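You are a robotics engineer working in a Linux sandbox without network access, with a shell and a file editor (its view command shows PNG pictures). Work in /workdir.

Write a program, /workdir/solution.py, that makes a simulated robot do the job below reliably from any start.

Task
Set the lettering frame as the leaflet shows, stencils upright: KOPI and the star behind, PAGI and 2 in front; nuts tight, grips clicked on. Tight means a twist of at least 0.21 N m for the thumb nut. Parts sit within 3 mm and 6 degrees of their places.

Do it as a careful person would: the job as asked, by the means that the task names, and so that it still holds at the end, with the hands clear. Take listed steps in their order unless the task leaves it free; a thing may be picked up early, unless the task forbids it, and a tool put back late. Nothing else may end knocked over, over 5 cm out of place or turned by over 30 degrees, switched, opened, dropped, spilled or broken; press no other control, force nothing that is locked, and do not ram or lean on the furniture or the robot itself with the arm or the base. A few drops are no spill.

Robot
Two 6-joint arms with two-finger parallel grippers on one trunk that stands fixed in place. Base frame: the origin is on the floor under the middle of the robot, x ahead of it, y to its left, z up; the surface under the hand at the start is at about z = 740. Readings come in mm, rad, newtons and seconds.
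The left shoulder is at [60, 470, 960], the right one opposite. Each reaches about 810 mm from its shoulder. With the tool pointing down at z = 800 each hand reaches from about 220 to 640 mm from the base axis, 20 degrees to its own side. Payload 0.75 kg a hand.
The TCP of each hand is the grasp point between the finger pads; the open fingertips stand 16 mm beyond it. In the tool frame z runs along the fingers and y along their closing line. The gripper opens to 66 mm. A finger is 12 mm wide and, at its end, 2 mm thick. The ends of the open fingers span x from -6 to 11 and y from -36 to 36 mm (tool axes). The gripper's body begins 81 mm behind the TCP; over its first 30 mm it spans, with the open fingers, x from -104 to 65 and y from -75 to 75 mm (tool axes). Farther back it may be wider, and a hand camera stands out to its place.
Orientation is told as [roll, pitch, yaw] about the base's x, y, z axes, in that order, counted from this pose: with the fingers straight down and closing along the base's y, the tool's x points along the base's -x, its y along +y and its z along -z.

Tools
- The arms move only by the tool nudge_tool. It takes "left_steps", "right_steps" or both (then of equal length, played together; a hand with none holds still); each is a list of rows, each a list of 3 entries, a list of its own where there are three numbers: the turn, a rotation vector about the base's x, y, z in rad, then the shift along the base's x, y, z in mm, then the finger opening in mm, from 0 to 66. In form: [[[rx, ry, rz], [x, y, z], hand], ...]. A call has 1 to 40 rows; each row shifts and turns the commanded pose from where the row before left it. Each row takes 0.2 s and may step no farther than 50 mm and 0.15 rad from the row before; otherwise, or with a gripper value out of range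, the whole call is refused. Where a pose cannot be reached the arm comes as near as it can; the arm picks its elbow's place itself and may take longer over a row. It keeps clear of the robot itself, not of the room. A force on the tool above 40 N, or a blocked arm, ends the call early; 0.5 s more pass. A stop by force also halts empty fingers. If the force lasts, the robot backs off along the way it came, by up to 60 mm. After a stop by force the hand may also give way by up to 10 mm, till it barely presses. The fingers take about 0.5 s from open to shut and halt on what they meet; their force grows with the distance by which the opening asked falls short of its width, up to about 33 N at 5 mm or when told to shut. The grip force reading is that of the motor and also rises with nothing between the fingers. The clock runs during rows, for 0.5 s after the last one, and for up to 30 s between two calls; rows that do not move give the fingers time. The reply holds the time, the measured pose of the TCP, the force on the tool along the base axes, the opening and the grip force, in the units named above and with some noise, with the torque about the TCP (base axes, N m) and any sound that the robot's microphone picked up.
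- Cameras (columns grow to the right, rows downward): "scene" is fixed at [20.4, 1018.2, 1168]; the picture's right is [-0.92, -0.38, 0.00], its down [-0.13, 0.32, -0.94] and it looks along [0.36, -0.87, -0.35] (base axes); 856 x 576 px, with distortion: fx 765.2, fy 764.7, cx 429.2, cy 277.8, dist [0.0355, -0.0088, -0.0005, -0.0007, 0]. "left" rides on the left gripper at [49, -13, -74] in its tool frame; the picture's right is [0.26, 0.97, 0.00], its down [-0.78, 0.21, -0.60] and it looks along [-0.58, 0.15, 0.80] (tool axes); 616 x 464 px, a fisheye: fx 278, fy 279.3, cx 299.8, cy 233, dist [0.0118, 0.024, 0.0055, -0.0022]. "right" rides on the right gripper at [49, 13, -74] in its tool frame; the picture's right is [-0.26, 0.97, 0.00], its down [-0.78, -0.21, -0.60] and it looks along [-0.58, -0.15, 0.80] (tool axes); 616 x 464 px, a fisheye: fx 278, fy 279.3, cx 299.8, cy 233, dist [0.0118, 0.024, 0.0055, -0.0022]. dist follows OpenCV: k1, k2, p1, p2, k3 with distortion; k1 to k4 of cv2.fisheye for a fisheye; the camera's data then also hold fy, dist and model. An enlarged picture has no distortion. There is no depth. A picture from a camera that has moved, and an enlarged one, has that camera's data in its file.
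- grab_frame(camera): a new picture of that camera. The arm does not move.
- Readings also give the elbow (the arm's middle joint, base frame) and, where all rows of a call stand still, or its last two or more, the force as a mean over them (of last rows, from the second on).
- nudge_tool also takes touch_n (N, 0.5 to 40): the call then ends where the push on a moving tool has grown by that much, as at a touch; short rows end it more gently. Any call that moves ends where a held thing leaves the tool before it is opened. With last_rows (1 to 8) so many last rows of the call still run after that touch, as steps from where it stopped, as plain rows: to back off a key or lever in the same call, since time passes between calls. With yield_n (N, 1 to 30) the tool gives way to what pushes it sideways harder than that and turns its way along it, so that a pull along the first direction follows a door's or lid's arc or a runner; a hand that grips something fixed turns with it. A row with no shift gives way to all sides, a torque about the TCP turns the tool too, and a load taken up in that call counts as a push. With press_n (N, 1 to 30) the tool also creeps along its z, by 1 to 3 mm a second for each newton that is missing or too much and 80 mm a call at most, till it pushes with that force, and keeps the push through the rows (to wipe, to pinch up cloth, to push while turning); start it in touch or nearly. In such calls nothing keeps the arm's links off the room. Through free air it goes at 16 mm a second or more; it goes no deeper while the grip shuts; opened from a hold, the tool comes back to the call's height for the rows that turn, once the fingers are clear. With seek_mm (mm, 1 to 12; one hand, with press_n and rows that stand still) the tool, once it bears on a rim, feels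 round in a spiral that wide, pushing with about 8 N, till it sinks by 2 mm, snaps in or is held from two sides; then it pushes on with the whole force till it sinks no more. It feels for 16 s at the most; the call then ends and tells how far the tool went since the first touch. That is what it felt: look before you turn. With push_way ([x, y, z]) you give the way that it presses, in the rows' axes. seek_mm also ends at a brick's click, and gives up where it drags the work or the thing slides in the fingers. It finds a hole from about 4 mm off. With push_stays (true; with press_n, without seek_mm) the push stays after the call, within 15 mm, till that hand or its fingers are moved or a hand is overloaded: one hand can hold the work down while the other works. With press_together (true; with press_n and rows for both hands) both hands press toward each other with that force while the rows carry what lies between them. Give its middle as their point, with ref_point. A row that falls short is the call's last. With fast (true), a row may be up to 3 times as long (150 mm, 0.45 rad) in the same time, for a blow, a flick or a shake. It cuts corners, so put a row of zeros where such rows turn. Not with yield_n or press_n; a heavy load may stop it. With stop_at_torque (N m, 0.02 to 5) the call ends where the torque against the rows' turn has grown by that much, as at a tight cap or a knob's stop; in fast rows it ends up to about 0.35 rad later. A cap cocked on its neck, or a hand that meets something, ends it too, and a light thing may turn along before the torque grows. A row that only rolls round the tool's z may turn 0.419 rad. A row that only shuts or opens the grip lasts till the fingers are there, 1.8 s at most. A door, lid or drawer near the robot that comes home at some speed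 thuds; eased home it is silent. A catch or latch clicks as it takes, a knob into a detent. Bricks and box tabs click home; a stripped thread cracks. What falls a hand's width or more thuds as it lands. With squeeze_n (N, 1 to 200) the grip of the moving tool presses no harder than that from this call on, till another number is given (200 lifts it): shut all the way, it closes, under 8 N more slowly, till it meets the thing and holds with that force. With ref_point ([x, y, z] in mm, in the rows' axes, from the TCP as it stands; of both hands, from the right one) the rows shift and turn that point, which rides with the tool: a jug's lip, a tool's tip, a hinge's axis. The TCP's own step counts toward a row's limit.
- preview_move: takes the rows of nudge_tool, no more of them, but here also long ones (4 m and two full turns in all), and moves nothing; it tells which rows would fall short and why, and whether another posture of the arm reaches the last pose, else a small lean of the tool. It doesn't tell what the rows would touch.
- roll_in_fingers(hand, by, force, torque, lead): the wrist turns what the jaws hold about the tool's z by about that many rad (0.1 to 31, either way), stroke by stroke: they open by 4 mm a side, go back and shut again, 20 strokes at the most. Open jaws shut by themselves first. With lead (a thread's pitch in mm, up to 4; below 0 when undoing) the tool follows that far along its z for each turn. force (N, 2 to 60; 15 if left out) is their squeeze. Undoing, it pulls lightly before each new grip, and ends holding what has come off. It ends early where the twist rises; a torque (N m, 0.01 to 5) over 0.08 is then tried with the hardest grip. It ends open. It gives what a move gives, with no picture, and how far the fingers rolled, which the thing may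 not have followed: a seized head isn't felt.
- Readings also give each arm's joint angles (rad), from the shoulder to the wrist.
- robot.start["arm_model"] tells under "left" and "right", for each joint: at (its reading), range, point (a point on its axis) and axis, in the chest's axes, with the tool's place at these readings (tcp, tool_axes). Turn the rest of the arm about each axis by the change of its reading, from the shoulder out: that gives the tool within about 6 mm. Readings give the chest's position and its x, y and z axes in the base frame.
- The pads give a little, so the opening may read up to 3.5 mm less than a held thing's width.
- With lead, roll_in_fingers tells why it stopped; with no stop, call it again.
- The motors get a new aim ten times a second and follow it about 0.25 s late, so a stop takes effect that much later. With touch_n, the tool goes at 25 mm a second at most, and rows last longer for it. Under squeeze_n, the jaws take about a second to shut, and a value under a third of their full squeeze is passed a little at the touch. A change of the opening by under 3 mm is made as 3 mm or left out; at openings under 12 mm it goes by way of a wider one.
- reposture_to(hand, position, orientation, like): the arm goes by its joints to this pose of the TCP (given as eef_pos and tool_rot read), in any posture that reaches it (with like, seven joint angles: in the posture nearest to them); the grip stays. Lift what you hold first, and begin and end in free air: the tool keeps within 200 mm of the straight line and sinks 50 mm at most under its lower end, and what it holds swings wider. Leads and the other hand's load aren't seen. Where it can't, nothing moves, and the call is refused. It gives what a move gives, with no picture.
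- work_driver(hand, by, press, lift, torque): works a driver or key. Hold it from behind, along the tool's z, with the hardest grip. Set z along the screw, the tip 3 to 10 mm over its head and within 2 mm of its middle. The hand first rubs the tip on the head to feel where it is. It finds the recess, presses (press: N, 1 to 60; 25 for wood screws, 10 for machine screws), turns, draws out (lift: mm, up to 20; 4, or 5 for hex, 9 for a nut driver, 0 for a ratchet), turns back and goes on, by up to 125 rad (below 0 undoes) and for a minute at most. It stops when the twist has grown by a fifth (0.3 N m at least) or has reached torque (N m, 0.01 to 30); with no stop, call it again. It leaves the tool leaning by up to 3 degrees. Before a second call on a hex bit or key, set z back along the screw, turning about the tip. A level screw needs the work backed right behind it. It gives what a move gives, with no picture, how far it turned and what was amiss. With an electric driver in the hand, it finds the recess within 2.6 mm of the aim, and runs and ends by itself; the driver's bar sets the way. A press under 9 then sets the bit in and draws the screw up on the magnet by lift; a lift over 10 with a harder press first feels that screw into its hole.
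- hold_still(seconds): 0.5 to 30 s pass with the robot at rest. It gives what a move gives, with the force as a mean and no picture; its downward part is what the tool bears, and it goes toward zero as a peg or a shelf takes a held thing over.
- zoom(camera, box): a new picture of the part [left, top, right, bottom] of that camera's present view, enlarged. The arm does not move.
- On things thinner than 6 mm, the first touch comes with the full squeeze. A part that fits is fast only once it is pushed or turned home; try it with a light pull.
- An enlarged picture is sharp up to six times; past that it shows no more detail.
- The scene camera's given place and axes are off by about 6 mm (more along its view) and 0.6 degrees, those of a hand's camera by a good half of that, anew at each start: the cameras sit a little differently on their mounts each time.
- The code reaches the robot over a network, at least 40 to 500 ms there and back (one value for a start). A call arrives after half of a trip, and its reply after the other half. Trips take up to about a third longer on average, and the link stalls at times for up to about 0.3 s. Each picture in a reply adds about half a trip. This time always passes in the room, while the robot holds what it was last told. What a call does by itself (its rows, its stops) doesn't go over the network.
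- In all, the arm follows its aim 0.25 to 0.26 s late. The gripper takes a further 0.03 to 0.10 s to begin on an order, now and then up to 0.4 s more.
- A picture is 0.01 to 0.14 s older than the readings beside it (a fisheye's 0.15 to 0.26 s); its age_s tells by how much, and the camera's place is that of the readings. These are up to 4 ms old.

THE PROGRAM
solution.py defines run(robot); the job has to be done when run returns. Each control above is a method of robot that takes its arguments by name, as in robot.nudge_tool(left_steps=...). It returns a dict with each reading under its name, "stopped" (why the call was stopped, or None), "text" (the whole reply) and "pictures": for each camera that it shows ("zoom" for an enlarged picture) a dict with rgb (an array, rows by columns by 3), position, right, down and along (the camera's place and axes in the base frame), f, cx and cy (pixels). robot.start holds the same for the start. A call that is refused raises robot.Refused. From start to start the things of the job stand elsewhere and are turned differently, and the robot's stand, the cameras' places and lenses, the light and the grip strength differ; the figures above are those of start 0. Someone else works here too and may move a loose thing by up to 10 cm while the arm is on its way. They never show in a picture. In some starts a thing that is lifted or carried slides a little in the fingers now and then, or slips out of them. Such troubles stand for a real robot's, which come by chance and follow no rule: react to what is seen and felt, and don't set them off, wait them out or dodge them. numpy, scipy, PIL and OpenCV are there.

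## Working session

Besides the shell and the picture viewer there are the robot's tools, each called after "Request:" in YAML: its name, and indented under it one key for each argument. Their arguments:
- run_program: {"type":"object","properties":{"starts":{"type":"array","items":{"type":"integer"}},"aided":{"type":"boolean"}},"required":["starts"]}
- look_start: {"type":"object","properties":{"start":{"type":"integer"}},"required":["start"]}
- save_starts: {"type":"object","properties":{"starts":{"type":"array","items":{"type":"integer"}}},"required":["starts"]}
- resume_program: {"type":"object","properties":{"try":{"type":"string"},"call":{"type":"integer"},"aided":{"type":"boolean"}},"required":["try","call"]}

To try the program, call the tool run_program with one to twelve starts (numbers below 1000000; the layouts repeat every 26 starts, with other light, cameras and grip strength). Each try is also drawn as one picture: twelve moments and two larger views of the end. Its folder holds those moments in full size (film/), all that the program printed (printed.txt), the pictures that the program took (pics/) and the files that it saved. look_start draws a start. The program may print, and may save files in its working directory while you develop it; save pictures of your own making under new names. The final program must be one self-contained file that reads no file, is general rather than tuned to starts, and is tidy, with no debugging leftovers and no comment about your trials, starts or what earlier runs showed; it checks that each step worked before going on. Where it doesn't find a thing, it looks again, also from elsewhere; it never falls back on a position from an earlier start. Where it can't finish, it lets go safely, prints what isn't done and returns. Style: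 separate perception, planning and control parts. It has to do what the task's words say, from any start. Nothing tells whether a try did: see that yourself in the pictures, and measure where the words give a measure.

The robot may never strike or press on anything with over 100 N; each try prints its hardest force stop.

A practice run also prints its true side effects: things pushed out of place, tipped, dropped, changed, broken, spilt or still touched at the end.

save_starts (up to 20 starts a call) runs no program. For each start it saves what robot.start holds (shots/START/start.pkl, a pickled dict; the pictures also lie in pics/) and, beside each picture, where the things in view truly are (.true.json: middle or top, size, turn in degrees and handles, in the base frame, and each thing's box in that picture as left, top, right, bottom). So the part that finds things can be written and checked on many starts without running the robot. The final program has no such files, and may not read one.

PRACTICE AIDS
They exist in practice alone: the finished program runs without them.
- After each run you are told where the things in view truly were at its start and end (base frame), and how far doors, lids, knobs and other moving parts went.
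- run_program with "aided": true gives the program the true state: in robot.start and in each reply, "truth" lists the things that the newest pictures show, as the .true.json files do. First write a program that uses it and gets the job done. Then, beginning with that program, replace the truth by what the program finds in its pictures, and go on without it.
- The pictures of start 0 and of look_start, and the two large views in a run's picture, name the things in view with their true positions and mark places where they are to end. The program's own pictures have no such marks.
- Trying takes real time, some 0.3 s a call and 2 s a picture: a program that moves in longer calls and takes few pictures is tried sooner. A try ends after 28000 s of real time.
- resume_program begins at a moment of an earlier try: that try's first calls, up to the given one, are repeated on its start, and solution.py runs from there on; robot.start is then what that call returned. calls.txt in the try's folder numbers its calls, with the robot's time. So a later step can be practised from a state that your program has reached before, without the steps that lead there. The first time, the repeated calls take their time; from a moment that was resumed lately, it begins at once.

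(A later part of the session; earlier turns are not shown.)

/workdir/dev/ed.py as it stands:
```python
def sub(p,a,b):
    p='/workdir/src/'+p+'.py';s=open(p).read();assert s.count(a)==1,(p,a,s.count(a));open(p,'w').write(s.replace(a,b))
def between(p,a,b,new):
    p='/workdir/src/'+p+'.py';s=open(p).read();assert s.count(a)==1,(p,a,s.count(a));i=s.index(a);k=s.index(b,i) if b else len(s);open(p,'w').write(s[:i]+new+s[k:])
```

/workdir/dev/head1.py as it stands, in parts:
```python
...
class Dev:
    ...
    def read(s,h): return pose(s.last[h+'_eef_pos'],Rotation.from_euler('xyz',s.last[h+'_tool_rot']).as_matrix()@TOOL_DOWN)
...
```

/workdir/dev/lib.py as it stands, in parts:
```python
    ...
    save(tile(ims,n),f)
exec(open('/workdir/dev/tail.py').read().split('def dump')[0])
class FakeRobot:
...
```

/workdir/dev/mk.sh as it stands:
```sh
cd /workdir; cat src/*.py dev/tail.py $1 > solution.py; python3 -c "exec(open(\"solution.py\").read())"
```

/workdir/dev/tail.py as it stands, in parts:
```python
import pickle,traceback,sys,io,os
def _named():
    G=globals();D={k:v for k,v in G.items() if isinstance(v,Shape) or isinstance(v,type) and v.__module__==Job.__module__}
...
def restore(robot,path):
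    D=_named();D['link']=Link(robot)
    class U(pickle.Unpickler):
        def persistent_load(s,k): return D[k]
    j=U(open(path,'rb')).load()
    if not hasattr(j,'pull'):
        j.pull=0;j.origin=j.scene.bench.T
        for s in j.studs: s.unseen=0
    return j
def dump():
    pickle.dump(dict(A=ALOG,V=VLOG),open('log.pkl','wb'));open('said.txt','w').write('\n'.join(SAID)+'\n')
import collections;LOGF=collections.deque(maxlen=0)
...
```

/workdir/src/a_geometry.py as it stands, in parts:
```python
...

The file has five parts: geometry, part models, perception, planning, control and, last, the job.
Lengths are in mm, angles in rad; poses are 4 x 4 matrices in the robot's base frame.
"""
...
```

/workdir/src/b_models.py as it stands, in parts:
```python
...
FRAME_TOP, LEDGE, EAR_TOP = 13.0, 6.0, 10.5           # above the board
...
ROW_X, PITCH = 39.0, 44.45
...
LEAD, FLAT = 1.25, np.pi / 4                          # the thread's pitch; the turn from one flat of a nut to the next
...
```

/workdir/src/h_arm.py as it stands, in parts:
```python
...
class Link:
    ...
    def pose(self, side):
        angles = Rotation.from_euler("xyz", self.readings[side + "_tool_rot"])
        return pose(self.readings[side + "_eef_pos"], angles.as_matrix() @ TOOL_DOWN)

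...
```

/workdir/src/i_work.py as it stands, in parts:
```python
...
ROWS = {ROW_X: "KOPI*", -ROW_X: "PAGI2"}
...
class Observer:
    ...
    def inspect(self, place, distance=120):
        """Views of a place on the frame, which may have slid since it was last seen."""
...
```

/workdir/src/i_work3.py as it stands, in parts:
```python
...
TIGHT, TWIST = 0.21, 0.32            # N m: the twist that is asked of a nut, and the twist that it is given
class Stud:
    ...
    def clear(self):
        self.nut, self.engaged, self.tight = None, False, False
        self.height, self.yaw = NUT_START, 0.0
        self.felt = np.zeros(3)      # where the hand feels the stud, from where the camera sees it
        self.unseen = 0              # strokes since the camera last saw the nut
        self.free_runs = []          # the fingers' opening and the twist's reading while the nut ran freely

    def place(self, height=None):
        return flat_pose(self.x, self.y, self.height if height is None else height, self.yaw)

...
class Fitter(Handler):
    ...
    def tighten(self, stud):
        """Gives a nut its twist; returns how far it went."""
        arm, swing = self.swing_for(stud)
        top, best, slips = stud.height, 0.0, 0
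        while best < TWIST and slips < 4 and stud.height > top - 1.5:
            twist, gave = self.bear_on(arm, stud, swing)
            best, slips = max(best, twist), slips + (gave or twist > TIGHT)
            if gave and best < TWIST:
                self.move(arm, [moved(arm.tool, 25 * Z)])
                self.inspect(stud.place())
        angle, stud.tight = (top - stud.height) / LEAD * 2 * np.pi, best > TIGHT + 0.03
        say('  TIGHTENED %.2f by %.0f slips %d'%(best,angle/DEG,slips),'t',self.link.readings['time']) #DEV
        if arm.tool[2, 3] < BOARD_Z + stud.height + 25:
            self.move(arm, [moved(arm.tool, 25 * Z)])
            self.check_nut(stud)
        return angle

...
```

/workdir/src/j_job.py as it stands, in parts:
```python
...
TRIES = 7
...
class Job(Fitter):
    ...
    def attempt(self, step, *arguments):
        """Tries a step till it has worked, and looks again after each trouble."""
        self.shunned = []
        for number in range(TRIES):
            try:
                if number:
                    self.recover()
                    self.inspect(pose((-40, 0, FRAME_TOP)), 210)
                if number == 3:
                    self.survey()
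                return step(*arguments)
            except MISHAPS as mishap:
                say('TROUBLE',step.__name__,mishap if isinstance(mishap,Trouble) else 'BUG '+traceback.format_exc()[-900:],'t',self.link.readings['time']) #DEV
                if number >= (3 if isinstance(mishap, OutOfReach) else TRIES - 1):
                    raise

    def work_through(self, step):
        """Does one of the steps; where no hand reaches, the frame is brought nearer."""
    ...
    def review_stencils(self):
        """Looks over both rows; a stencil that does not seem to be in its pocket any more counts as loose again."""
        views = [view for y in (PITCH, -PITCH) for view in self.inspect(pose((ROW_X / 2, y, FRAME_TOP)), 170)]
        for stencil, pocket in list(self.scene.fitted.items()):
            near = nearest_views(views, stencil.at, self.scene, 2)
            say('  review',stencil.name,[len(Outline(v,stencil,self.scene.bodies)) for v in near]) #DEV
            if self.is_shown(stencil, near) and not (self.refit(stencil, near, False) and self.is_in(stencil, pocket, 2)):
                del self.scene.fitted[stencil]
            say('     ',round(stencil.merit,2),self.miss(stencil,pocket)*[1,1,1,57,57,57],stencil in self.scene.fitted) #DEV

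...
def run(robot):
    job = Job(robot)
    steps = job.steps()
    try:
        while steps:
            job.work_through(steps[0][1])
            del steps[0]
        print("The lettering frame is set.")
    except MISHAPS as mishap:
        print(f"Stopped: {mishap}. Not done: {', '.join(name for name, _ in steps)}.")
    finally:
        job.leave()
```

```bash
cd /workdir; python3 - <<'E'
exec(open('dev/ed.py').read())
sub('j_job',"""        views = [view for y in (PITCH, -PITCH) for view in self.inspect(pose((ROW_X / 2, y, FRAME_TOP)), 170)]
""","""        views = [view for y in (PITCH, -PITCH) for x in ROWS for view in self.inspect(pose((x, y, FRAME_TOP)), 170)]
""")
E
cat src/c_track.py; sed -n '1,93p;212,400p' src/d_find.py
```

```text
# =====================================================================================
# Perception: pictures and model fitting
# =====================================================================================

LOOK_NOISE = np.array([0.45, 0.1, 0.06])
SCATTER = np.random.default_rng(0).standard_normal((1500, 6)) * np.linspace(0.7, 2, 1500)[:, None]


class View:
    """A picture with its camera's lens and pose (axes: right, down, along)."""

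    def __init__(self, picture):
        self.rgb = np.ascontiguousarray(picture["rgb"])
        u, _, v = np.linalg.svd(np.array([picture[k] for k in ("right", "down", "along")], float).T)
        self.told = pose(picture["position"], u @ v)
        self.T = self.told.copy()
        self.focal = np.array([picture["f"], picture.get("fy", picture["f"])], float)
        self.centre = np.array([picture["cx"], picture["cy"]], float)
        self.fisheye = picture.get("model") == "fisheye"
        self.k = np.array(picture.get("dist", np.zeros(4)), float)
        self.colour = self.rgb.astype(np.float32)
        red, green, blue = cv2.split(np.log(cv2.GaussianBlur(self.colour, (0, 0), 0.8) + 8))
        self.looks = cv2.merge([(red + green + blue) / 3, red - blue, red - green])
        self.carried, self._blurred = [], (0, self.looks)

    @property
    def at(self):
        return self.T[:3, 3]

    @property
    def hand(self):
        """The bodies that ride with the camera."""
        return [Body(b.shape, self.T @ b.T, b.name) for b in self.carried]

    def blurred(self, sigma):
        if self._blurred[0] != sigma:
            self._blurred = sigma, cv2.GaussianBlur(self.looks, (0, 0), sigma)
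        return self._blurred[1]

    def _bend(self, t2):
        k = self.k
        if self.fisheye:
            return 1 + t2 * (k[0] + t2 * (k[1] + t2 * (k[2] + t2 * k[3])))
        return 1 + t2 * (k[0] + t2 * k[1])

    def project(self, points):
        q = (np.asarray(points, float) - self.at) @ self.T[:3, :3]
        r = np.hypot(q[..., 0], q[..., 1]) + 1e-9
        t = np.arctan2(r, q[..., 2])
        t = np.minimum(t, 1.5) if self.fisheye else np.tan(np.minimum(t, 1.05))
        return q[..., :2] * (t * self._bend(t * t) / r)[..., None] * self.focal + self.centre

    def rays(self, pixels):
        q = (np.asarray(pixels, float) - self.centre) / self.focal
        bent = np.linalg.norm(q, axis=-1) + 1e-9
        t = bent
        for _ in range(6):
            t = bent / self._bend(t * t)
        t = t if self.fisheye else np.arctan(t)
        return np.concatenate([q * (np.sin(t) / bent)[..., None], np.cos(t)[..., None]], -1) @ self.T[:3, :3].T

    def on_level(self, pixels, z):
        """Where the rays through these pixels meet the level z."""
        rays = self.rays(pixels)
        return self.at + rays * ((z - self.at[2]) / np.minimum(rays[..., 2], -1e-3))[..., None]

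    def inside(self, pixels, margin=4):
        height, width = self.rgb.shape[:2]
        ok = ((pixels > margin) & (pixels < (width - 1 - margin, height - 1 - margin))).all(-1)
        if self.fisheye:
            ok &= np.linalg.norm(pixels - (width / 2, height / 2), axis=-1) < 0.49 * width - margin
        return ok

    @staticmethod
    def sample(image, pixels):
        flat = np.asarray(pixels, np.float32).reshape(-1, 2)
        count = len(flat)
        flat = np.resize(flat, (count // 1024 + 1, 1024, 2))
        values = cv2.remap(image, flat, None, cv2.INTER_LINEAR, borderMode=cv2.BORDER_REPLICATE)
        return values.reshape((-1,) + image.shape[2:])[:count].reshape(np.shape(pixels)[:-1] + image.shape[2:])

    def visible(self, points, bodies, slack=1.5):
        """Whether the points are in the picture and nothing of the bodies or the hand hides them."""
        offsets = points - self.at
        depth = cast(list(bodies) + self.hand, self.at, unit(offsets))[0]
        return self.inside(self.project(points)) & (depth > np.linalg.norm(offsets, axis=1) - slack)


class Outline:
    """Points at which a body's paint should end against another paint in one view."""

    def __init__(self, view, body, scene, limit=500, behind=UNKNOWN, clear=3.0):
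        self.view, self.body = view, body
        shape, R = body.shape, body.T[:3, :3]
        points = apply(body.T, shape.points)
        facing = np.einsum("ijk,ik->ij", shape.normals, unit(view.at - points) @ R)
        paint = np.where(facing[:, 0] > facing[:, 1], shape.paints[:, 0], shape.paints[:, 1])
        front = facing > 0
        crease = front.all(1) & (shape.paints.max(1) == GREY_SIDE) & (shape.paints.min(1) == GREY)
        keep = np.flatnonzero(((front[:, 0] != front[:, 1]) & (paint != UNKNOWN) | crease)
                              & view.inside(view.project(points)))
        if len(keep) > 3 * limit:
            keep = keep[np.linspace(0, len(keep) - 1, 3 * limit).astype(int)]
        points, paint, crease = points[keep], np.where(crease, GREY, paint)[keep], crease[keep]
        tangents = shape.tangents[keep] @ R.T
        outward = np.where(crease[:, None], shape.normals[keep].sum(1) * (1, 1, 0), shape.normals[keep].sum(1)) @ R.T
        pixels = view.project(points)
        along = view.project(points + tangents * 0.2) - pixels
        normals = unit(along)[:, ::-1] * (1, -1)
        sign = np.sign(((view.project(points + outward * 0.2) - pixels) * normals).sum(1))
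        normals *= sign[:, None]
        bodies = [body] + [b for b in list(scene) + view.hand if b is not body]
        probes = pixels + normals * np.array([-0.7, 1.2, clear])[:, None, None]
        depth, found, owner = (a.reshape(3, -1) for a in cast(bodies, view.at, view.rays(probes.reshape(-1, 2))))
        distance = np.linalg.norm(points - view.at, axis=1)
        found = np.where(owner < 0, behind, found)
        good = (owner[0] == 0) & (depth[0] > distance - 2.5) & (found[1] == found[2]) & (found[1] != paint)
        good &= (depth[1] > distance - 3) & (owner[1] == owner[2]) & (np.linalg.norm(along, axis=1) > 0.02)
        good &= (found[0] != found[1]) & ~((owner[1] == 0) & (found[1] == GREY))
        step = (LOOKS[found[1]] - LOOKS[paint]) / LOOK_NOISE
        size = np.linalg.norm(step, axis=1)
        good &= np.nan_to_num(size) > 0.8
        good = np.flatnonzero(good)
        if len(good) > limit:
            good = good[np.linspace(0, len(good) - 1, limit).astype(int)]
        self.local = shape.points[keep][good]
        self.normals = normals[good]
        self.weights = (step[good] / size[good, None] / LOOK_NOISE).astype(np.float32)
        self.contrast = size[good]
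        self.targets, self.found = pixels[good], np.zeros(len(good), bool)

    def __len__(self):
        return len(self.local)

    def pixels(self):
        return self.view.project(apply(self.body.T, self.local))

    def _profiles(self, image, pixels, offsets):
        across = self.normals[:, None, :] * offsets[None, :, None]
        along = self.normals[:, None, ::-1] * (1.3, -1.3)
        return sum(self.view.sample(image, pixels[:, None] + across + k * along) for k in (-1, 0, 1)) / 3

    def search(self, reach):
        """Finds the expected step of colour within so many pixels across each point."""
        if not len(self):
            return
        pixels, rows = self.pixels(), np.arange(len(self))
        offsets = np.arange(-reach - 1.5, reach + 1.6, 0.5)
        values = np.einsum("ijk,ik->ij", self._profiles(self.view.looks, pixels, offsets), self.weights)
        steps = (values[:, 6:] - values[:, :-6]) / self.contrast[:, None]
        offsets = offsets[3:-3]
        sharp = values[:, 4:-2] - values[:, 2:-4]
        peak = np.zeros(steps.shape, bool)
        peak[:, 1:-1] = (sharp[:, 1:-1] >= sharp[:, :-2]) & (sharp[:, 1:-1] > sharp[:, 2:])
        merit = np.where(peak, np.minimum(steps, 0.8) * (1 - 0.5 * (offsets / reach) ** 2), 0)
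        best = merit.argmax(1)
        self.found = (merit[rows, best] > 0) & (steps[rows, best] > 0.2)
        self.targets = pixels + self.normals * offsets[best, None]
        # The edge lies where the colours of its two sides are mixed half and half.
        fine = np.arange(-2.0, 2.1, 0.5)
        colours = self._profiles(self.view.colour, self.targets, fine)
        first, change = colours[:, 0], colours[:, -1] - colours[:, 0]
        share = np.einsum("ijk,ik->ij", colours - first[:, None], change) / ((change ** 2).sum(1)[:, None] + 1e-6)
        area = (np.clip(share, 0, 1).sum(1) - 0.5) * 0.5
        self.targets += self.normals * np.clip(2.0 - area, -1, 1)[:, None]

    def misses(self):
        return ((self.pixels() - self.targets) * self.normals).sum(1)

    def slopes(self):
        """The points and how their misses change as they move."""
        points = apply(self.body.T, self.local)
        shifted = self.view.project(points + 0.1 * np.eye(3)[:, None]) - self.view.project(points)
        return points, (shifted * self.normals).sum(2).T / 0.1

    def agreement(self, tolerance=1.3):
        """How many of the points have their edge."""
        return int((self.found & (np.abs(self.misses()) < tolerance)).sum()) if len(self) else 0


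def fit(pairs, things, expected, information, scene, reaches=(8, 4, 2.5), riders=(), **outline_options):
    """Moves things (views or bodies) till the outlines of the (view, body) pairs lie on the pictures' edges.

    The information matrix holds them to their expected poses; the riders go with the last of the things.
    Returns the outlines and the poses' covariance.
    """
    slot = {id(thing): slice(6 * i, 6 * i + 6) for i, thing in enumerate(things)}
    outlines = []
    for turn_number, reach in enumerate(reaches):
        if turn_number == 0 or reaches[turn_number - 1] > 3:
            outlines = [Outline(view, body, scene, **outline_options) for view, body in pairs]
        for outline in outlines:
            outline.search(reach)
        for scale in np.geomspace(reach * 0.7, max(reach * 0.2, 0.6), 4):
            H = information.copy()
            g = information @ np.concatenate([gap(thing.T, T) for thing, T in zip(things, expected)])
            for outline in filter(len, outlines):
                miss = outline.misses()
                points, slopes = outline.slopes()
                weight = outline.found / (1 + (miss / scale) ** 2) ** 2 / max(scale, 1.2) ** 2
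                J = np.zeros((len(miss), len(g)))
                for thing, sign in ((things[-1] if outline.body in riders else outline.body, 1), (outline.view, -1)):
                    if id(thing) in slot:
                        J[:, slot[id(thing)]] = sign * np.c_[slopes, np.cross(points - thing.at, slopes)]
                H += J.T @ (J * weight[:, None])
                g += J.T @ (miss * weight)
            step = -np.linalg.solve(H, g)
            for thing in things:
                before, thing.T = thing.T, moved(thing.T, step[slot[id(thing)]])
            for rider in riders:
                rider.T = things[-1].T @ inverse(before) @ rider.T
    return outlines, np.linalg.inv(H)


def agreement(outlines, tolerance=1.3):
    """The share of outline points that have their edge, and their number."""
    count = sum(o.agreement(tolerance) for o in outlines)
    return count / max(sum(map(len, outlines)), 1), count


def merit_of(outlines, tolerance=0.9):
    """From 0 to 1: how closely the outlines lie on the pictures' edges; few points count for less."""
    misses = np.concatenate([np.where(o.found, o.misses(), 99) for o in outlines if len(o)] + [[99] * 6])
    return float(np.exp(-0.5 * (misses / tolerance) ** 2).mean())


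def edge_scores(outlines, pixel_sets, blur):
    """For each trial placing of the outlines' points, how much of the expected steps is there."""
    view = outlines[0].view
    looks = view.blurred(blur / 2)
    normals = np.vstack([o.normals for o in outlines]) * blur
    weights = np.vstack([o.weights / o.contrast[:, None] for o in outlines])
    steps = view.sample(looks, pixel_sets + normals) - view.sample(looks, pixel_sets - normals)
    return (np.clip((steps * weights).sum(-1), -0.2, 0.7) * view.inside(pixel_sets)).mean(-1)


def aim_view(view, bodies, scene, angle, rolls=(0,)):
    """Coarse search for a view's orientation within this angle."""
    outlines = [o for o in (Outline(view, b, scene, 300 // len(bodies) + 40) for b in bodies) if len(o)]
    if not outlines:
        return
    points = np.vstack([apply(o.body.T, o.local) for o in outlines]) - view.at
    blur = max(2.5, angle * view.focal[0] / 8)
    grid = np.arange(-angle, angle + 1e-6, blur / view.focal[0])
    trials = np.array(list(itertools.product(grid, grid, rolls))) @ view.T[:3, :3].T
    pixels = view.project(np.einsum("nj,tjk->tnk", points, Rotation.from_rotvec(trials).as_matrix()) + view.at)
    scores = edge_scores(outlines, pixels, blur) * (1 - 0.1 * (trials ** 2).sum(1) / angle ** 2)
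    view.T = moved(view.T, np.r_[0, 0, 0, trials[scores.argmax()]])


def promising_poses(body, views, scene, information, behind, count):
    """So many poses of a body, about as far off as the information allows, at which its edges match best."""
    outlines = [o for o in (Outline(view, body, scene, 80, behind) for view in views) if len(o)]
    if not outlines:
        return []
    steps = SCATTER @ np.linalg.cholesky(np.linalg.inv(information)).T
    turns = Rotation.from_rotvec(steps[:, 3:]).as_matrix().swapaxes(1, 2)
    pixels = [o.view.project(o.local @ body.T[:3, :3].T @ turns + body.at + steps[:, None, :3]) for o in outlines]
    scores = sum(len(o) * edge_scores([o], placings, 4) for o, placings in zip(outlines, pixels))
    pixels, poses = np.hstack(pixels), []
    for _ in range(count):
        best = scores.argmax()
        poses.append(moved(body.T, steps[best]))
        scores[np.linalg.norm(pixels - pixels[best], axis=2).mean(1) < 5] = -np.inf
    return poses


# =====================================================================================
# Perception: finding things
# =====================================================================================

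VIEW_PLAY = spread(0.7, 0.4 * DEG)


def level_grid(xs, ys, z, cell):
    """Points on a level; rows run along x, columns along y."""
    x, y = np.meshgrid(*(np.arange(first, last + 1e-6 * cell, cell) for first, last in (xs, ys)), indexing="ij")
    return np.dstack([x, y, np.full(x.shape, float(z))])


def seen_at(view, points, bodies=()):
    """How the picture looks at these points, and which of them it shows."""
    shown = view.visible(points.reshape(-1, 3), bodies).reshape(points.shape[:-1])
    return view.sample(view.looks, view.project(points)), shown


def detail(values, shown, reach):
    """The values less their local mean; zero where nothing is shown."""
    weight = shown.astype(np.float32)
    mean = cv2.GaussianBlur(values * weight[..., None], (0, 0), reach)
    return (values - mean / (cv2.GaussianBlur(weight, (0, 0), reach)[..., None] + 1e-3)) * weight[..., None]


def best_places(scores, count, apart):
    """Indices of the highest peaks; the last two axes are places."""
    scores, found = scores.copy(), []
    for _ in range(count):
        index = np.unravel_index(scores.argmax(), scores.shape)
        found.append((scores[index], index))
        i, j = index[-2:]
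        scores[..., max(i - apart, 0):i + apart + 1, max(j - apart, 0):j + apart + 1] = -np.inf
    return found


def flat_guesses(views, shape, level, xs, ys, yaws, count, contrast=0.5, cell=3.0):
    """Poses (x, y, yaw) at which a flat shape, seen from above on the board, best matches the pictures' hues."""
    grid = level_grid(xs, ys, level, cell)
    total, weight = np.zeros(grid.shape[:2] + (2,), np.float32), np.zeros(grid.shape[:2], np.float32)
    for view in views:
        looks, shown = seen_at(view, grid)
        total += np.clip(detail(looks[..., 1:], shown, 30 / cell), -contrast, contrast)
        weight += shown
    hues = total / np.maximum(weight, 1)[..., None]
    half = cell * np.ceil(shape.radius / cell + 3)
    patch = level_grid((-half, half), (-half, half), 0, cell)
    scores = []
    for yaw in yaws:
        eye = Z * 1e4
        paint = cast([Body(shape, flat_pose(0, 0, 0, yaw))], eye, unit(patch.reshape(-1, 3) - eye))[1]
        model = LOOKS[np.where(paint == UNKNOWN, BOARD, paint), 1:].reshape(patch.shape[:2] + (2,))
        near = ndimage.binary_dilation((paint != UNKNOWN).reshape(patch.shape[:2]), iterations=int(15 / cell))
        model = np.clip(detail(model.astype(np.float32), near, 30 / cell), -0.5, 0.5)
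        scores.append(sum(cv2.filter2D(hues[..., k], -1, model[..., k], borderType=cv2.BORDER_CONSTANT)
                          for k in range(2)) / (model ** 2).sum())
    return [np.r_[grid[i, j, :2], yaws[k]] for _, (k, i, j) in best_places(np.array(scores), count, int(30 / cell))]


def colour_cast(view, scene):
    """How the light and the camera shift the looks in this view, judged by the board."""
    points = apply(scene.bench.T, level_grid(BOARD_X, BOARD_Y, 0, 12)).reshape(-1, 3)
    looks, shown = seen_at(view, points, scene.bodies)
    weights = 1 / np.linalg.norm(points[shown] - view.at, axis=1) ** 2
    if shown.sum() < 20:
        return np.zeros(3)
    return np.quantile(looks[shown], 0.5, axis=0, weights=weights, method="inverted_cdf") - LOOKS[BOARD]


def ramp(values, low, high):
    return np.clip((values - low) / (high - low), 0, 1)


def closed(image, radius):
    """The image with its dark spots up to this radius filled in."""
    disc = cv2.getStructuringElement(cv2.MORPH_ELLIPSE, (2 * int(radius) + 1,) * 2)
    return cv2.morphologyEx(image.astype(np.float32), cv2.MORPH_CLOSE, disc)


def telltale(shape, looks, shown, cell):
    """For looks on a level grid: how surely each shows the colour that marks this kind of part."""
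    light, red_blue, red_green = np.moveaxis(looks, -1, 0)
    if shape is KNOB:
        return ramp(red_green, 0.42, 0.7)
    if shape is STENCIL:
        return ramp(-red_blue, 0.35, 0.6)
    around = closed(np.where(shown, light, 0), 26 / cell)
    return ramp(around - light, 0.15, 0.45) * ramp(np.abs(red_blue), 0.25, 0.12) * ramp(np.abs(red_green), 0.11, 0.05)


def is_plausible(body, views, scene):
    """Whether a body is apart from the known parts; a nut, whose colour tells little, must show more than one edge."""
    core = body.at + 5 * np.array([X, Y, -X, -Y])
    outlines = [Outline(view, body, scene.bodies) for view in views]
    return (height_map(scene.parts)[map_cells(core)].max() < body.at[2]
            and all(norm(body.at - part.at) > 0.8 * body.shape.radius for part in scene.parts if part.shape is body.shape)
            and (body.shape is not NUT or any(len(o) > 10 and norm(o.normals.mean(0)) < 0.85 for o in outlines)))


def levelled(T):
    """The pose with its z axis turned upright."""
    axis = np.cross(T[:3, 2], Z)
    return moved(T, np.r_[0, 0, 0, unit(axis) * tilt_of(T)])


def grounded(body, view, heights):
    """The pose of a body that lies about on level ground, once it is moved along the line of sight to touch it."""
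    T = levelled(body.T) if tilt_of(body.T) < 6 * DEG else body.T
    air, ray = lowest_gap(body.shape, T, heights), unit(body.at - view.at)
    if abs(air) > 5 or ray[2] > -0.4 or np.ptp(heights(apply(T, PART_SKINS[body.shape]))) > 1:
        return body.T
    return moved(T, -ray * air / ray[2])


def find_parts(shape, count, views, scene, heights, cell=3.0):
    """Adds to the scene up to so many parts of this shape that the views show and the scene lacks."""
    grid, hints = hint_map(shape, views, scene, heights, cell)
    hints = cv2.GaussianBlur(hints, (0, 0), (10 if shape is STENCIL else 7) / cell)
    found = []
    for _ in range(count + 6):
        seed = grid[np.unravel_index(hints.argmax(), hints.shape)]
        if len(found) == count or hints.max() < (0.008 if shape is STENCIL else 0.25):
            break
        near = nearest_views(views, seed, scene, 4)
        body, merit = search_pose(shape, seed, near, scene, heights)
        LOGF.append((shape,seed,hints.max(),merit,body,near)) #DEV
        hints[np.linalg.norm((grid - seed)[..., :2], axis=-1) < 16] = 0
        on_frame = body and heights(body.at[None])[0] > BOARD_Z + 3
        if merit > (0.68 if on_frame and shape is not STENCIL else 0.56) and is_plausible(body, near, scene):
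            body.T = grounded(body, near[0], heights)
            found.append(body)
            scene.parts.append(body)
            hints[np.linalg.norm((grid - body.at)[..., :2], axis=-1) < 1.1 * shape.radius] = 0
    return found
LOGF=[] #DEV


def find_plate(views, scene, heights):
    """Adds the clamp plate to the scene if the views show it lying about flat, on the board or on the frame."""
    corners = apply(scene.bench.T, BENCH.solids[0].corners)
    xs, ys = np.c_[corners.min(0) - 60, corners.max(0) + 60][:2]
    shifts = level_grid((-12, 12), (-30, 30), 0, 2.0).reshape(-1, 3)
    best, most = [], 0.6
    for level in (13, PLATE_Z + 2, STUD_TOP + 3):
        guesses = [flat_pose(x, y, BOARD_Z + level, yaw) for x, y, yaw in
                   flat_guesses(views, PLATE, BOARD_Z + level + 4, xs, ys, np.arange(0, 180, 5) * DEG, 12, 0.08)]
        for T in [T for T in guesses if lowest_gap(PLATE, T, heights) > -3][:5]:
            plate, near = Body(PLATE, T), nearest_views(views, T[:3, 3], scene, 5)
            for _ in range(2):
                outlines = [o for o in (Outline(view, plate, scene.bodies, 150) for view in near) if len(o)]
                if sum(map(len, outlines)) > 100 and most < 0.75:
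                    scores = sum(edge_scores([o], o.view.project(apply(plate.T, o.local + shifts[:, None])), 3) * len(o)
                                 for o in outlines)
                    plate.T = plate.T @ pose(shifts[scores.argmax()])
                    merit = refit(plate, near, scene, spread((8, 8, 4), 3 * DEG), (9, 6, 4, 2.5))
                    LOGF.append((PLATE,merit,copy.copy(plate))) #DEV
                    if merit > most and lowest_gap(PLATE, plate.T, heights) > -5:
                        best, most = [copy.copy(plate)], merit
        if best:
            break
    scene.parts += best
    return best


def aligned_views(body, views, scene):
    """Copies of the best views of a body, each moved till the body's outline lies on its edges.

    If none fits, a body that has no name yet gets them as they are.
    """
    near, aligned = nearest_views(views, body.at, scene, 4), []
    for view in map(copy.copy, near):
        probe = Body(body.shape, body.T)
        with scene.without(body):
            merit = refit(probe, [view], scene, spread((3, 3, 1.5), 2 * DEG), starts=2)
        if merit > 0.55:
            view.T = body.T @ inverse(probe.T) @ view.T
            aligned.append(view)
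    return aligned or ([] if body.name else near)


def floor_picture(body, views):
    """A stencil's floor as the views show it: 1 in the sign, 0 beside it; and how well each cell was seen."""
    points = apply(body.T, level_grid((18, -18), (13.5, -13.5), -5, -1.5))
    total, weight = 0, np.full(points.shape[:2], 1e-6)
    for view in views:
        shown = ndimage.binary_erosion(view.visible(points.reshape(-1, 3), [Body(STENCIL_WALLS, body.T)])
                                       .reshape(weight.shape), border_value=1)
        if shown.sum() > 60:
            red = view.sample(view.colour, view.project(points))[..., 0]
            bright = np.maximum(ndimage.maximum_filter(red * shown, 5), 0.6 * np.quantile(red[shown], 0.92))
            worth = shown * (150 / norm(view.at - body.at)) ** 4 * (unit(view.at - body.at) @ body.T[:3, 2]) ** 2
            total, weight = total + worth * ramp(red / bright, 0.35, 0.85), weight + worth
    return total / weight, np.minimum(weight / 0.03, 1)


def sign_misfits(body, views):
    """How badly each of the signs fits a stencil, as its axes stand and turned half round."""
    picture, weight = floor_picture(body, views)
    nudges = list(itertools.product((-1, 0, 1), repeat=2))
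    return np.array([[min((weight * (picture - np.roll(GLYPHS[sign][::way, ::way], nudge, (0, 1))) ** 2).sum()
                          for nudge in nudges) for way in (1, -1)] for sign in SIGNS])


def other_reading(stencil, view):
    """The sign and the turn of its top, if a close view clearly shows others than an upright stencil is taken to have."""
    misfits = sign_misfits(stencil, [view])
    say('  sign',stencil.name,misfits[SIGNS.index(stencil.name)],SIGNS[misfits.min(1).argmin()],np.sort(misfits.ravel())[:3]) #DEV
    readings = {(SIGNS[sign], 0 if SIGNS[sign] in SYMMETRIC else way * np.pi)
                for sign, way in np.argwhere(misfits < 1.5 * misfits.min() + 5)}
    if stencil.T[2, 2] > 0.9 and len(readings) == 1 and (stencil.name, 0) not in readings:
        return readings.pop()
    return None


def name_stencils(spare_names, views, scene):
    """Deals out their own and the spare names to the loose stencils, and turns their x axes to the tops of the signs."""
    stencils = [part for part in scene.loose if part.shape is STENCIL]
    names = spare_names + [stencil.name for stencil in stencils if stencil.name]
    misfits = np.array([sign_misfits(s, aligned_views(s, views, scene)) for s in stencils])
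    misfits = misfits[:, [SIGNS.index(name) for name in names]]
    misfits[..., 0] -= [[12 * (stencil.name == name) for name in names] for stencil in stencils]
    for row, column in zip(*linear_sum_assignment(misfits.min(2))):
        stencil, name, way = stencils[row], names[column], misfits[row, column].argmin()
        if name in SYMMETRIC:
            way = stencil.name != name and stencil.T[0, 0] < 0
        stencil.name, stencil.T = name, stencil.T @ flat_pose(0, 0, 0, way * np.pi)
```

```bash
cd /workdir; python3 - <<'E'
exec(open('dev/ed.py').read())
sub('a_geometry','''The file has five parts: geometry, part models, perception, planning, control and, last, the job.
''','''Perception fits models of the parts to the hands' pictures, which also calibrates the arms.
Planning picks grips, hand-overs and routes. Control moves the arms and checks each step.
''')
sub('i_work3',"self.nut, self.engaged, self.tight = None, False, False","self.nut, self.engaged, self.twist = None, False, 0.0")
sub('i_work3',"""    def place(self, height=None):
""","""    @property
    def tight(self):
        return self.twist > TIGHT + 0.03

    def place(self, height=None):
""")
sub('i_work3',"angle, stud.tight = (top - stud.height) / LEAD * 2 * np.pi, best > TIGHT + 0.03","angle, stud.twist = (top - stud.height) / LEAD * 2 * np.pi, best")
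sub('j_job','''        print("The lettering frame is set.")
''','''        print(f"The lettering frame is set; each nut took at least {min(stud.twist for stud in job.studs):.2f} N m.")
''')
sub('j_job','''                if number >= (3 if isinstance(mishap, OutOfReach) else TRIES - 1):
                    raise
''','''                if number >= (3 if isinstance(mishap, OutOfReach) else TRIES - 1):
                    raise
                print(f"Looking again: {mishap}.")
''')
E
cat > dev/final.sh <<'E'
cd /workdir; cat src/*.py | grep -v '#DEV' > ${1:-solution.py}; python3 -c "exec(open('${1:-solution.py}').read())"
E
sh dev/final.sh dev/final_check.py; wc dev/final_check.py; python3 -m pyflakes dev/final_check.py 2>&1 | head; awk 'length>125' dev/final_check.py | wc -l
python3 - <<'E'
s=open('/workdir/dev/tail.py').read()
s=s.replace("import pickle,traceback,sys,io,os\n","import pickle,traceback,sys,io,os,builtins\ndef print(*a,**k):\n    if not str(a[0] if a else '').startswith('Looking again'): builtins.print(*a,**k)\n")
s=s.replace("    return j\ndef dump","    for s in j.studs:\n        if 'twist' not in s.__dict__: s.twist=.3*s.__dict__.pop('tight')\n    return j\ndef dump")
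open('/workdir/dev/tail.py','w').write(s)
E
sh dev/mk.sh dev/full.py; rm -rf dev/old/src_044; cp -r src dev/old/src_044; df -h /workdir | tail -1
```

```text
  3106  18621 156233 dev/final_check.py
python3.13: No module named pyflakes
10
/dev/vda        252G  2.3G   79G   3% /
```

Request:
run_program:
  starts: [23,43,34,22]

```text
start 23: the program ran to its end; ended at 645 s after 405 calls; force stops 6, the hardest at 40 N; side effects: none; picture: runs/044_start23/film.png
truly, at the start (base frame, mm): letter k stencil middle [513.0, -162.0, 760.0], turned -90.0 degrees; letter o stencil middle [347.0, -234.0, 760.0], turned -90.0 degrees; letter p stencil middle [596.0, -90.0, 760.0], turned -90.0 degrees; letter i stencil middle [430.0, -162.0, 760.0], turned -90.0 degrees; star stencil middle [611.0, -241.0, 760.0], turned -106.0 degrees; letter p stencil middle [329.0, -97.0, 760.0], turned -136.0 degrees; letter a stencil middle [430.0, -234.0, 760.0], turned -90.0 degrees; letter g stencil middle [596.0, -162.0, 760.0], turned -90.0 degrees; letter i stencil middle [513.0, -90.0, 760.0], turned -90.0 degrees; number two stencil middle [347.0, -162.0, 760.0], turned -90.0 degrees; clamp plate middle [471.0, 485.0, 765.0], turned 0.0 degrees; thumb nut middle [294.0, 210.0, 752.0], turned -103.0 degrees; thumb nut middle [316.0, 137.0, 760.0], turned 57.0 degrees; thumb nut middle [338.0, 77.0, 760.0], turned -115.0 degrees; thumb nut middle [295.0, 4.0, 751.0], turned -179.0 degrees; lifting grip middle [321.0, 307.0, 765.0], turned -21.0 degrees
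truly, at the end (base frame, mm): letter k stencil middle [537.0, 289.0, 766.0], turned -104.0 degrees; letter o stencil middle [527.0, 244.0, 766.0], turned -104.0 degrees; letter p stencil middle [462.0, 307.0, 766.0], turned -104.0 degrees; letter i stencil middle [505.0, 158.0, 766.0], turned -104.0 degrees; star stencil middle [495.0, 115.0, 766.0], turned -104.0 degrees; letter p stencil middle [516.0, 202.0, 766.0], turned -104.0 degrees; letter a stencil middle [452.0, 264.0, 766.0], turned -104.0 degrees; letter g stencil middle [440.0, 221.0, 766.0], turned -104.0 degrees; letter i stencil middle [430.0, 177.0, 766.0], turned -104.0 degrees; number two stencil middle [418.0, 135.0, 766.0], turned -104.0 degrees; clamp plate middle [478.0, 211.0, 779.0], turned 76.0 degrees; thumb nut middle [510.0, 67.0, 799.0], turned -112.0 degrees; thumb nut middle [316.0, 137.0, 760.0], turned 57.0 degrees; thumb nut middle [331.0, 80.0, 760.0], turned -91.0 degrees; thumb nut middle [295.0, 4.0, 751.0], turned -179.0 degrees; lifting grip middle [321.0, 307.0, 765.0], turned -21.0 degrees
FAILED Trouble('the hand was stopped on its way') ['the clamp plate']
troubles 7 bugs 0 MB 471

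start 43: the program ran to its end; ended at 1351 s after 703 calls; force stops 0; side effects: none; picture: runs/044_start43/film.png
truly, at the start (base frame, mm): letter k stencil middle [513.0, -262.0, 760.0], turned -90.0 degrees; letter o stencil middle [347.0, -334.0, 760.0], turned -90.0 degrees; letter p stencil middle [596.0, -190.0, 760.0], turned -90.0 degrees; letter i stencil middle [430.0, -262.0, 760.0], turned -90.0 degrees; star stencil middle [596.0, -334.0, 760.0], turned -90.0 degrees; letter p stencil middle [347.0, -190.0, 760.0], turned -90.0 degrees; letter a stencil middle [430.0, -334.0, 760.0], turned -90.0 degrees; letter g stencil middle [596.0, -262.0, 760.0], turned -90.0 degrees; letter i stencil middle [525.0, -178.0, 760.0], turned -166.0 degrees; number two stencil middle [347.0, -262.0, 760.0], turned -90.0 degrees; clamp plate middle [471.0, 385.0, 765.0], turned 0.0 degrees; thumb nut middle [308.0, -57.0, 760.0], turned -2.0 degrees; thumb nut middle [296.0, 143.0, 753.0], turned 101.0 degrees; thumb nut middle [314.0, 4.0, 760.0], turned -143.0 degrees; thumb nut middle [357.0, 78.0, 760.0], turned 176.0 degrees; lifting grip middle [353.0, 228.0, 772.0], turned -90.0 degrees
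truly, at the end (base frame, mm): letter k stencil middle [504.0, 149.0, 766.0], turned -87.0 degrees; letter o stencil middle [506.0, 104.0, 766.0], turned -88.0 degrees; letter p stencil middle [427.0, 145.0, 766.0], turned -87.0 degrees; letter i stencil middle [510.0, 15.0, 766.0], turned -88.0 degrees; star stencil middle [512.0, -29.0, 766.0], turned -88.0 degrees; letter p stencil middle [508.0, 59.0, 766.0], turned -88.0 degrees; letter a stencil middle [429.0, 101.0, 766.0], turned -88.0 degrees; letter g stencil middle [430.0, 57.0, 766.0], turned -88.0 degrees; letter i stencil middle [432.0, 12.0, 766.0], turned -88.0 degrees; number two stencil middle [434.0, -32.0, 766.0], turned -88.0 degrees; clamp plate middle [469.0, 58.0, 779.0], turned 92.0 degrees; thumb nut middle [541.0, -71.0, 792.0], turned 135.0 degrees; thumb nut middle [409.0, -76.0, 799.0], turned -122.0 degrees; thumb nut middle [530.0, 193.0, 792.0], turned -41.0 degrees; thumb nut middle [398.0, 187.0, 792.0], turned 6.0 degrees; lifting grip middle [353.0, 228.0, 772.0], turned -90.0 degrees
FAILED Trouble('the hand was stopped on its way') ['the clamp plate']
troubles 7 bugs 0 MB 455

start 34: the program ran to its end; ended at 2569 s after 1646 calls; force stops 0; side effects: none; picture: runs/044_start34/film.png
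truly, at the start (base frame, mm): letter k stencil middle [513.0, -212.0, 760.0], turned -90.0 degrees; letter o stencil middle [347.0, -284.0, 760.0], turned -90.0 degrees; letter p stencil middle [613.0, -130.0, 760.0], turned 140.0 degrees; letter i stencil middle [430.0, -212.0, 760.0], turned -90.0 degrees; star stencil middle [596.0, -284.0, 760.0], turned -90.0 degrees; letter p stencil middle [354.0, -149.0, 760.0], turned 177.0 degrees; letter a stencil middle [430.0, -284.0, 760.0], turned -90.0 degrees; letter g stencil middle [596.0, -212.0, 760.0], turned -90.0 degrees; letter i stencil middle [513.0, -140.0, 760.0], turned -90.0 degrees; number two stencil middle [347.0, -212.0, 760.0], turned -90.0 degrees; clamp plate middle [471.0, 435.0, 765.0], turned 0.0 degrees; thumb nut middle [307.0, 244.0, 760.0], turned -168.0 degrees; thumb nut middle [365.0, 222.0, 760.0], turned 51.0 degrees; thumb nut middle [333.0, 308.0, 760.0], turned 135.0 degrees; thumb nut middle [295.0, -47.0, 751.0], turned -107.0 degrees; lifting grip middle [330.0, 128.0, 765.0], turned -125.0 degrees
truly, at the end (base frame, mm): letter k stencil middle [530.0, 193.0, 766.0], turned -92.0 degrees; letter o stencil middle [529.0, 148.0, 766.0], turned -92.0 degrees; letter p stencil middle [453.0, 196.0, 766.0], turned -92.0 degrees; letter i stencil middle [525.0, 60.0, 766.0], turned -92.0 degrees; star stencil middle [523.0, 15.0, 766.0], turned -93.0 degrees; letter p stencil middle [526.0, 104.0, 766.0], turned -92.0 degrees; letter a stencil middle [451.0, 152.0, 766.0], turned -93.0 degrees; letter g stencil middle [449.0, 107.0, 766.0], turned -93.0 degrees; letter i stencil middle [447.0, 63.0, 766.0], turned -93.0 degrees; number two stencil middle [445.0, 18.0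, 766.0], turned -92.0 degrees; clamp plate middle [488.0, 105.0, 779.0], turned 88.0 degrees; thumb nut middle [548.0, -29.0, 792.0], turned -143.0 degrees; thumb nut middle [560.0, 235.0, 792.0], turned 102.0 degrees; thumb nut middle [428.0, 240.0, 792.0], turned 134.0 degrees; thumb nut middle [417.0, -23.0, 792.0], turned -17.0 degrees; lifting grip middle [495.0, 278.0, 782.0], turned 96.0 degrees
solution.py:1311: RuntimeWarning: Mean of empty slice.
  scores = (steps / (steps + 0.1)).mean(1)
  ret = um.true_divide(
OK troubles 19 bugs 0 MB 492

start 22: the program ran to its end; ended at 796 s after 432 calls; force stops 3, the hardest at 40 N; side effects: none; picture: runs/044_start22/film.png
truly, at the start (base frame, mm): letter k stencil middle [516.0, -150.0, 760.0], turned 109.0 degrees; letter o stencil middle [336.0, -234.0, 760.0], turned -126.0 degrees; letter p stencil middle [596.0, -90.0, 760.0], turned -90.0 degrees; letter i stencil middle [430.0, -162.0, 760.0], turned -90.0 degrees; star stencil middle [596.0, -234.0, 760.0], turned -90.0 degrees; letter p stencil middle [347.0, -90.0, 760.0], turned -90.0 degrees; letter a stencil middle [430.0, -234.0, 760.0], turned -90.0 degrees; letter g stencil middle [596.0, -162.0, 760.0], turned -90.0 degrees; letter i stencil middle [513.0, -90.0, 760.0], turned -90.0 degrees; number two stencil middle [347.0, -162.0, 760.0], turned -90.0 degrees; clamp plate middle [471.0, 485.0, 765.0], turned 0.0 degrees; thumb nut middle [378.0, 259.0, 760.0], turned -105.0 degrees; thumb nut middle [330.0, 209.0, 760.0], turned -84.0 degrees; thumb nut middle [295.0, 160.0, 752.0], turned -144.0 degrees; thumb nut middle [307.0, 70.0, 760.0], turned -61.0 degrees; lifting grip middle [365.0, 306.0, 765.0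], turned 178.0 degrees
truly, at the end (base frame, mm): letter k stencil middle [428.0, 756.0, 756.0], turned -78.0 degrees; letter o stencil middle [437.0, 713.0, 759.0], turned -78.0 degrees; letter p stencil middle [352.0, 741.0, 757.0], turned -78.0 degrees; letter i stencil middle [455.0, 626.0, 765.0], turned -78.0 degrees; letter p stencil middle [447.0, 670.0, 762.0], turned -78.0 degrees; letter a stencil middle [360.0, 697.0, 760.0], turned -78.0 degrees; letter g stencil middle [371.0, 653.0, 763.0], turned -78.0 degrees; letter i stencil middle [380.0, 610.0, 766.0], turned -78.0 degrees; clamp plate middle [408.0, 662.0, 776.0], turned 102.0 degrees; thumb nut middle [327.0, 282.0, 760.0], turned 26.0 degrees; thumb nut middle [322.0, 210.0, 760.0], turned -83.0 degrees; thumb nut middle [290.0, 160.0, 753.0], turned -140.0 degrees; thumb nut middle [500.0, 548.0, 804.0], turned -107.0 degrees; lifting grip middle [305.0, 375.0, 765.0], turned -70.0 degrees; lifting grip middle [325.0, -13.0, 765.0], turned -47.0 degrees; red t-shirt middle [510.0, -537.0, 766.0], its own corners (two of the hem, then the upper outer ends) [[502.0, -555.0, 741.0], [561.0, -521.0, 741.0], [597.0, -499.0, 745.0], [437.0, -603.0, 741.0]], the middle of its top edge [625.0, -537.0, 741.0], 24% lying open
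FAILED Trouble('the frame is not where it was') ['the clamp plate']
troubles 8 bugs 0 MB 476
```

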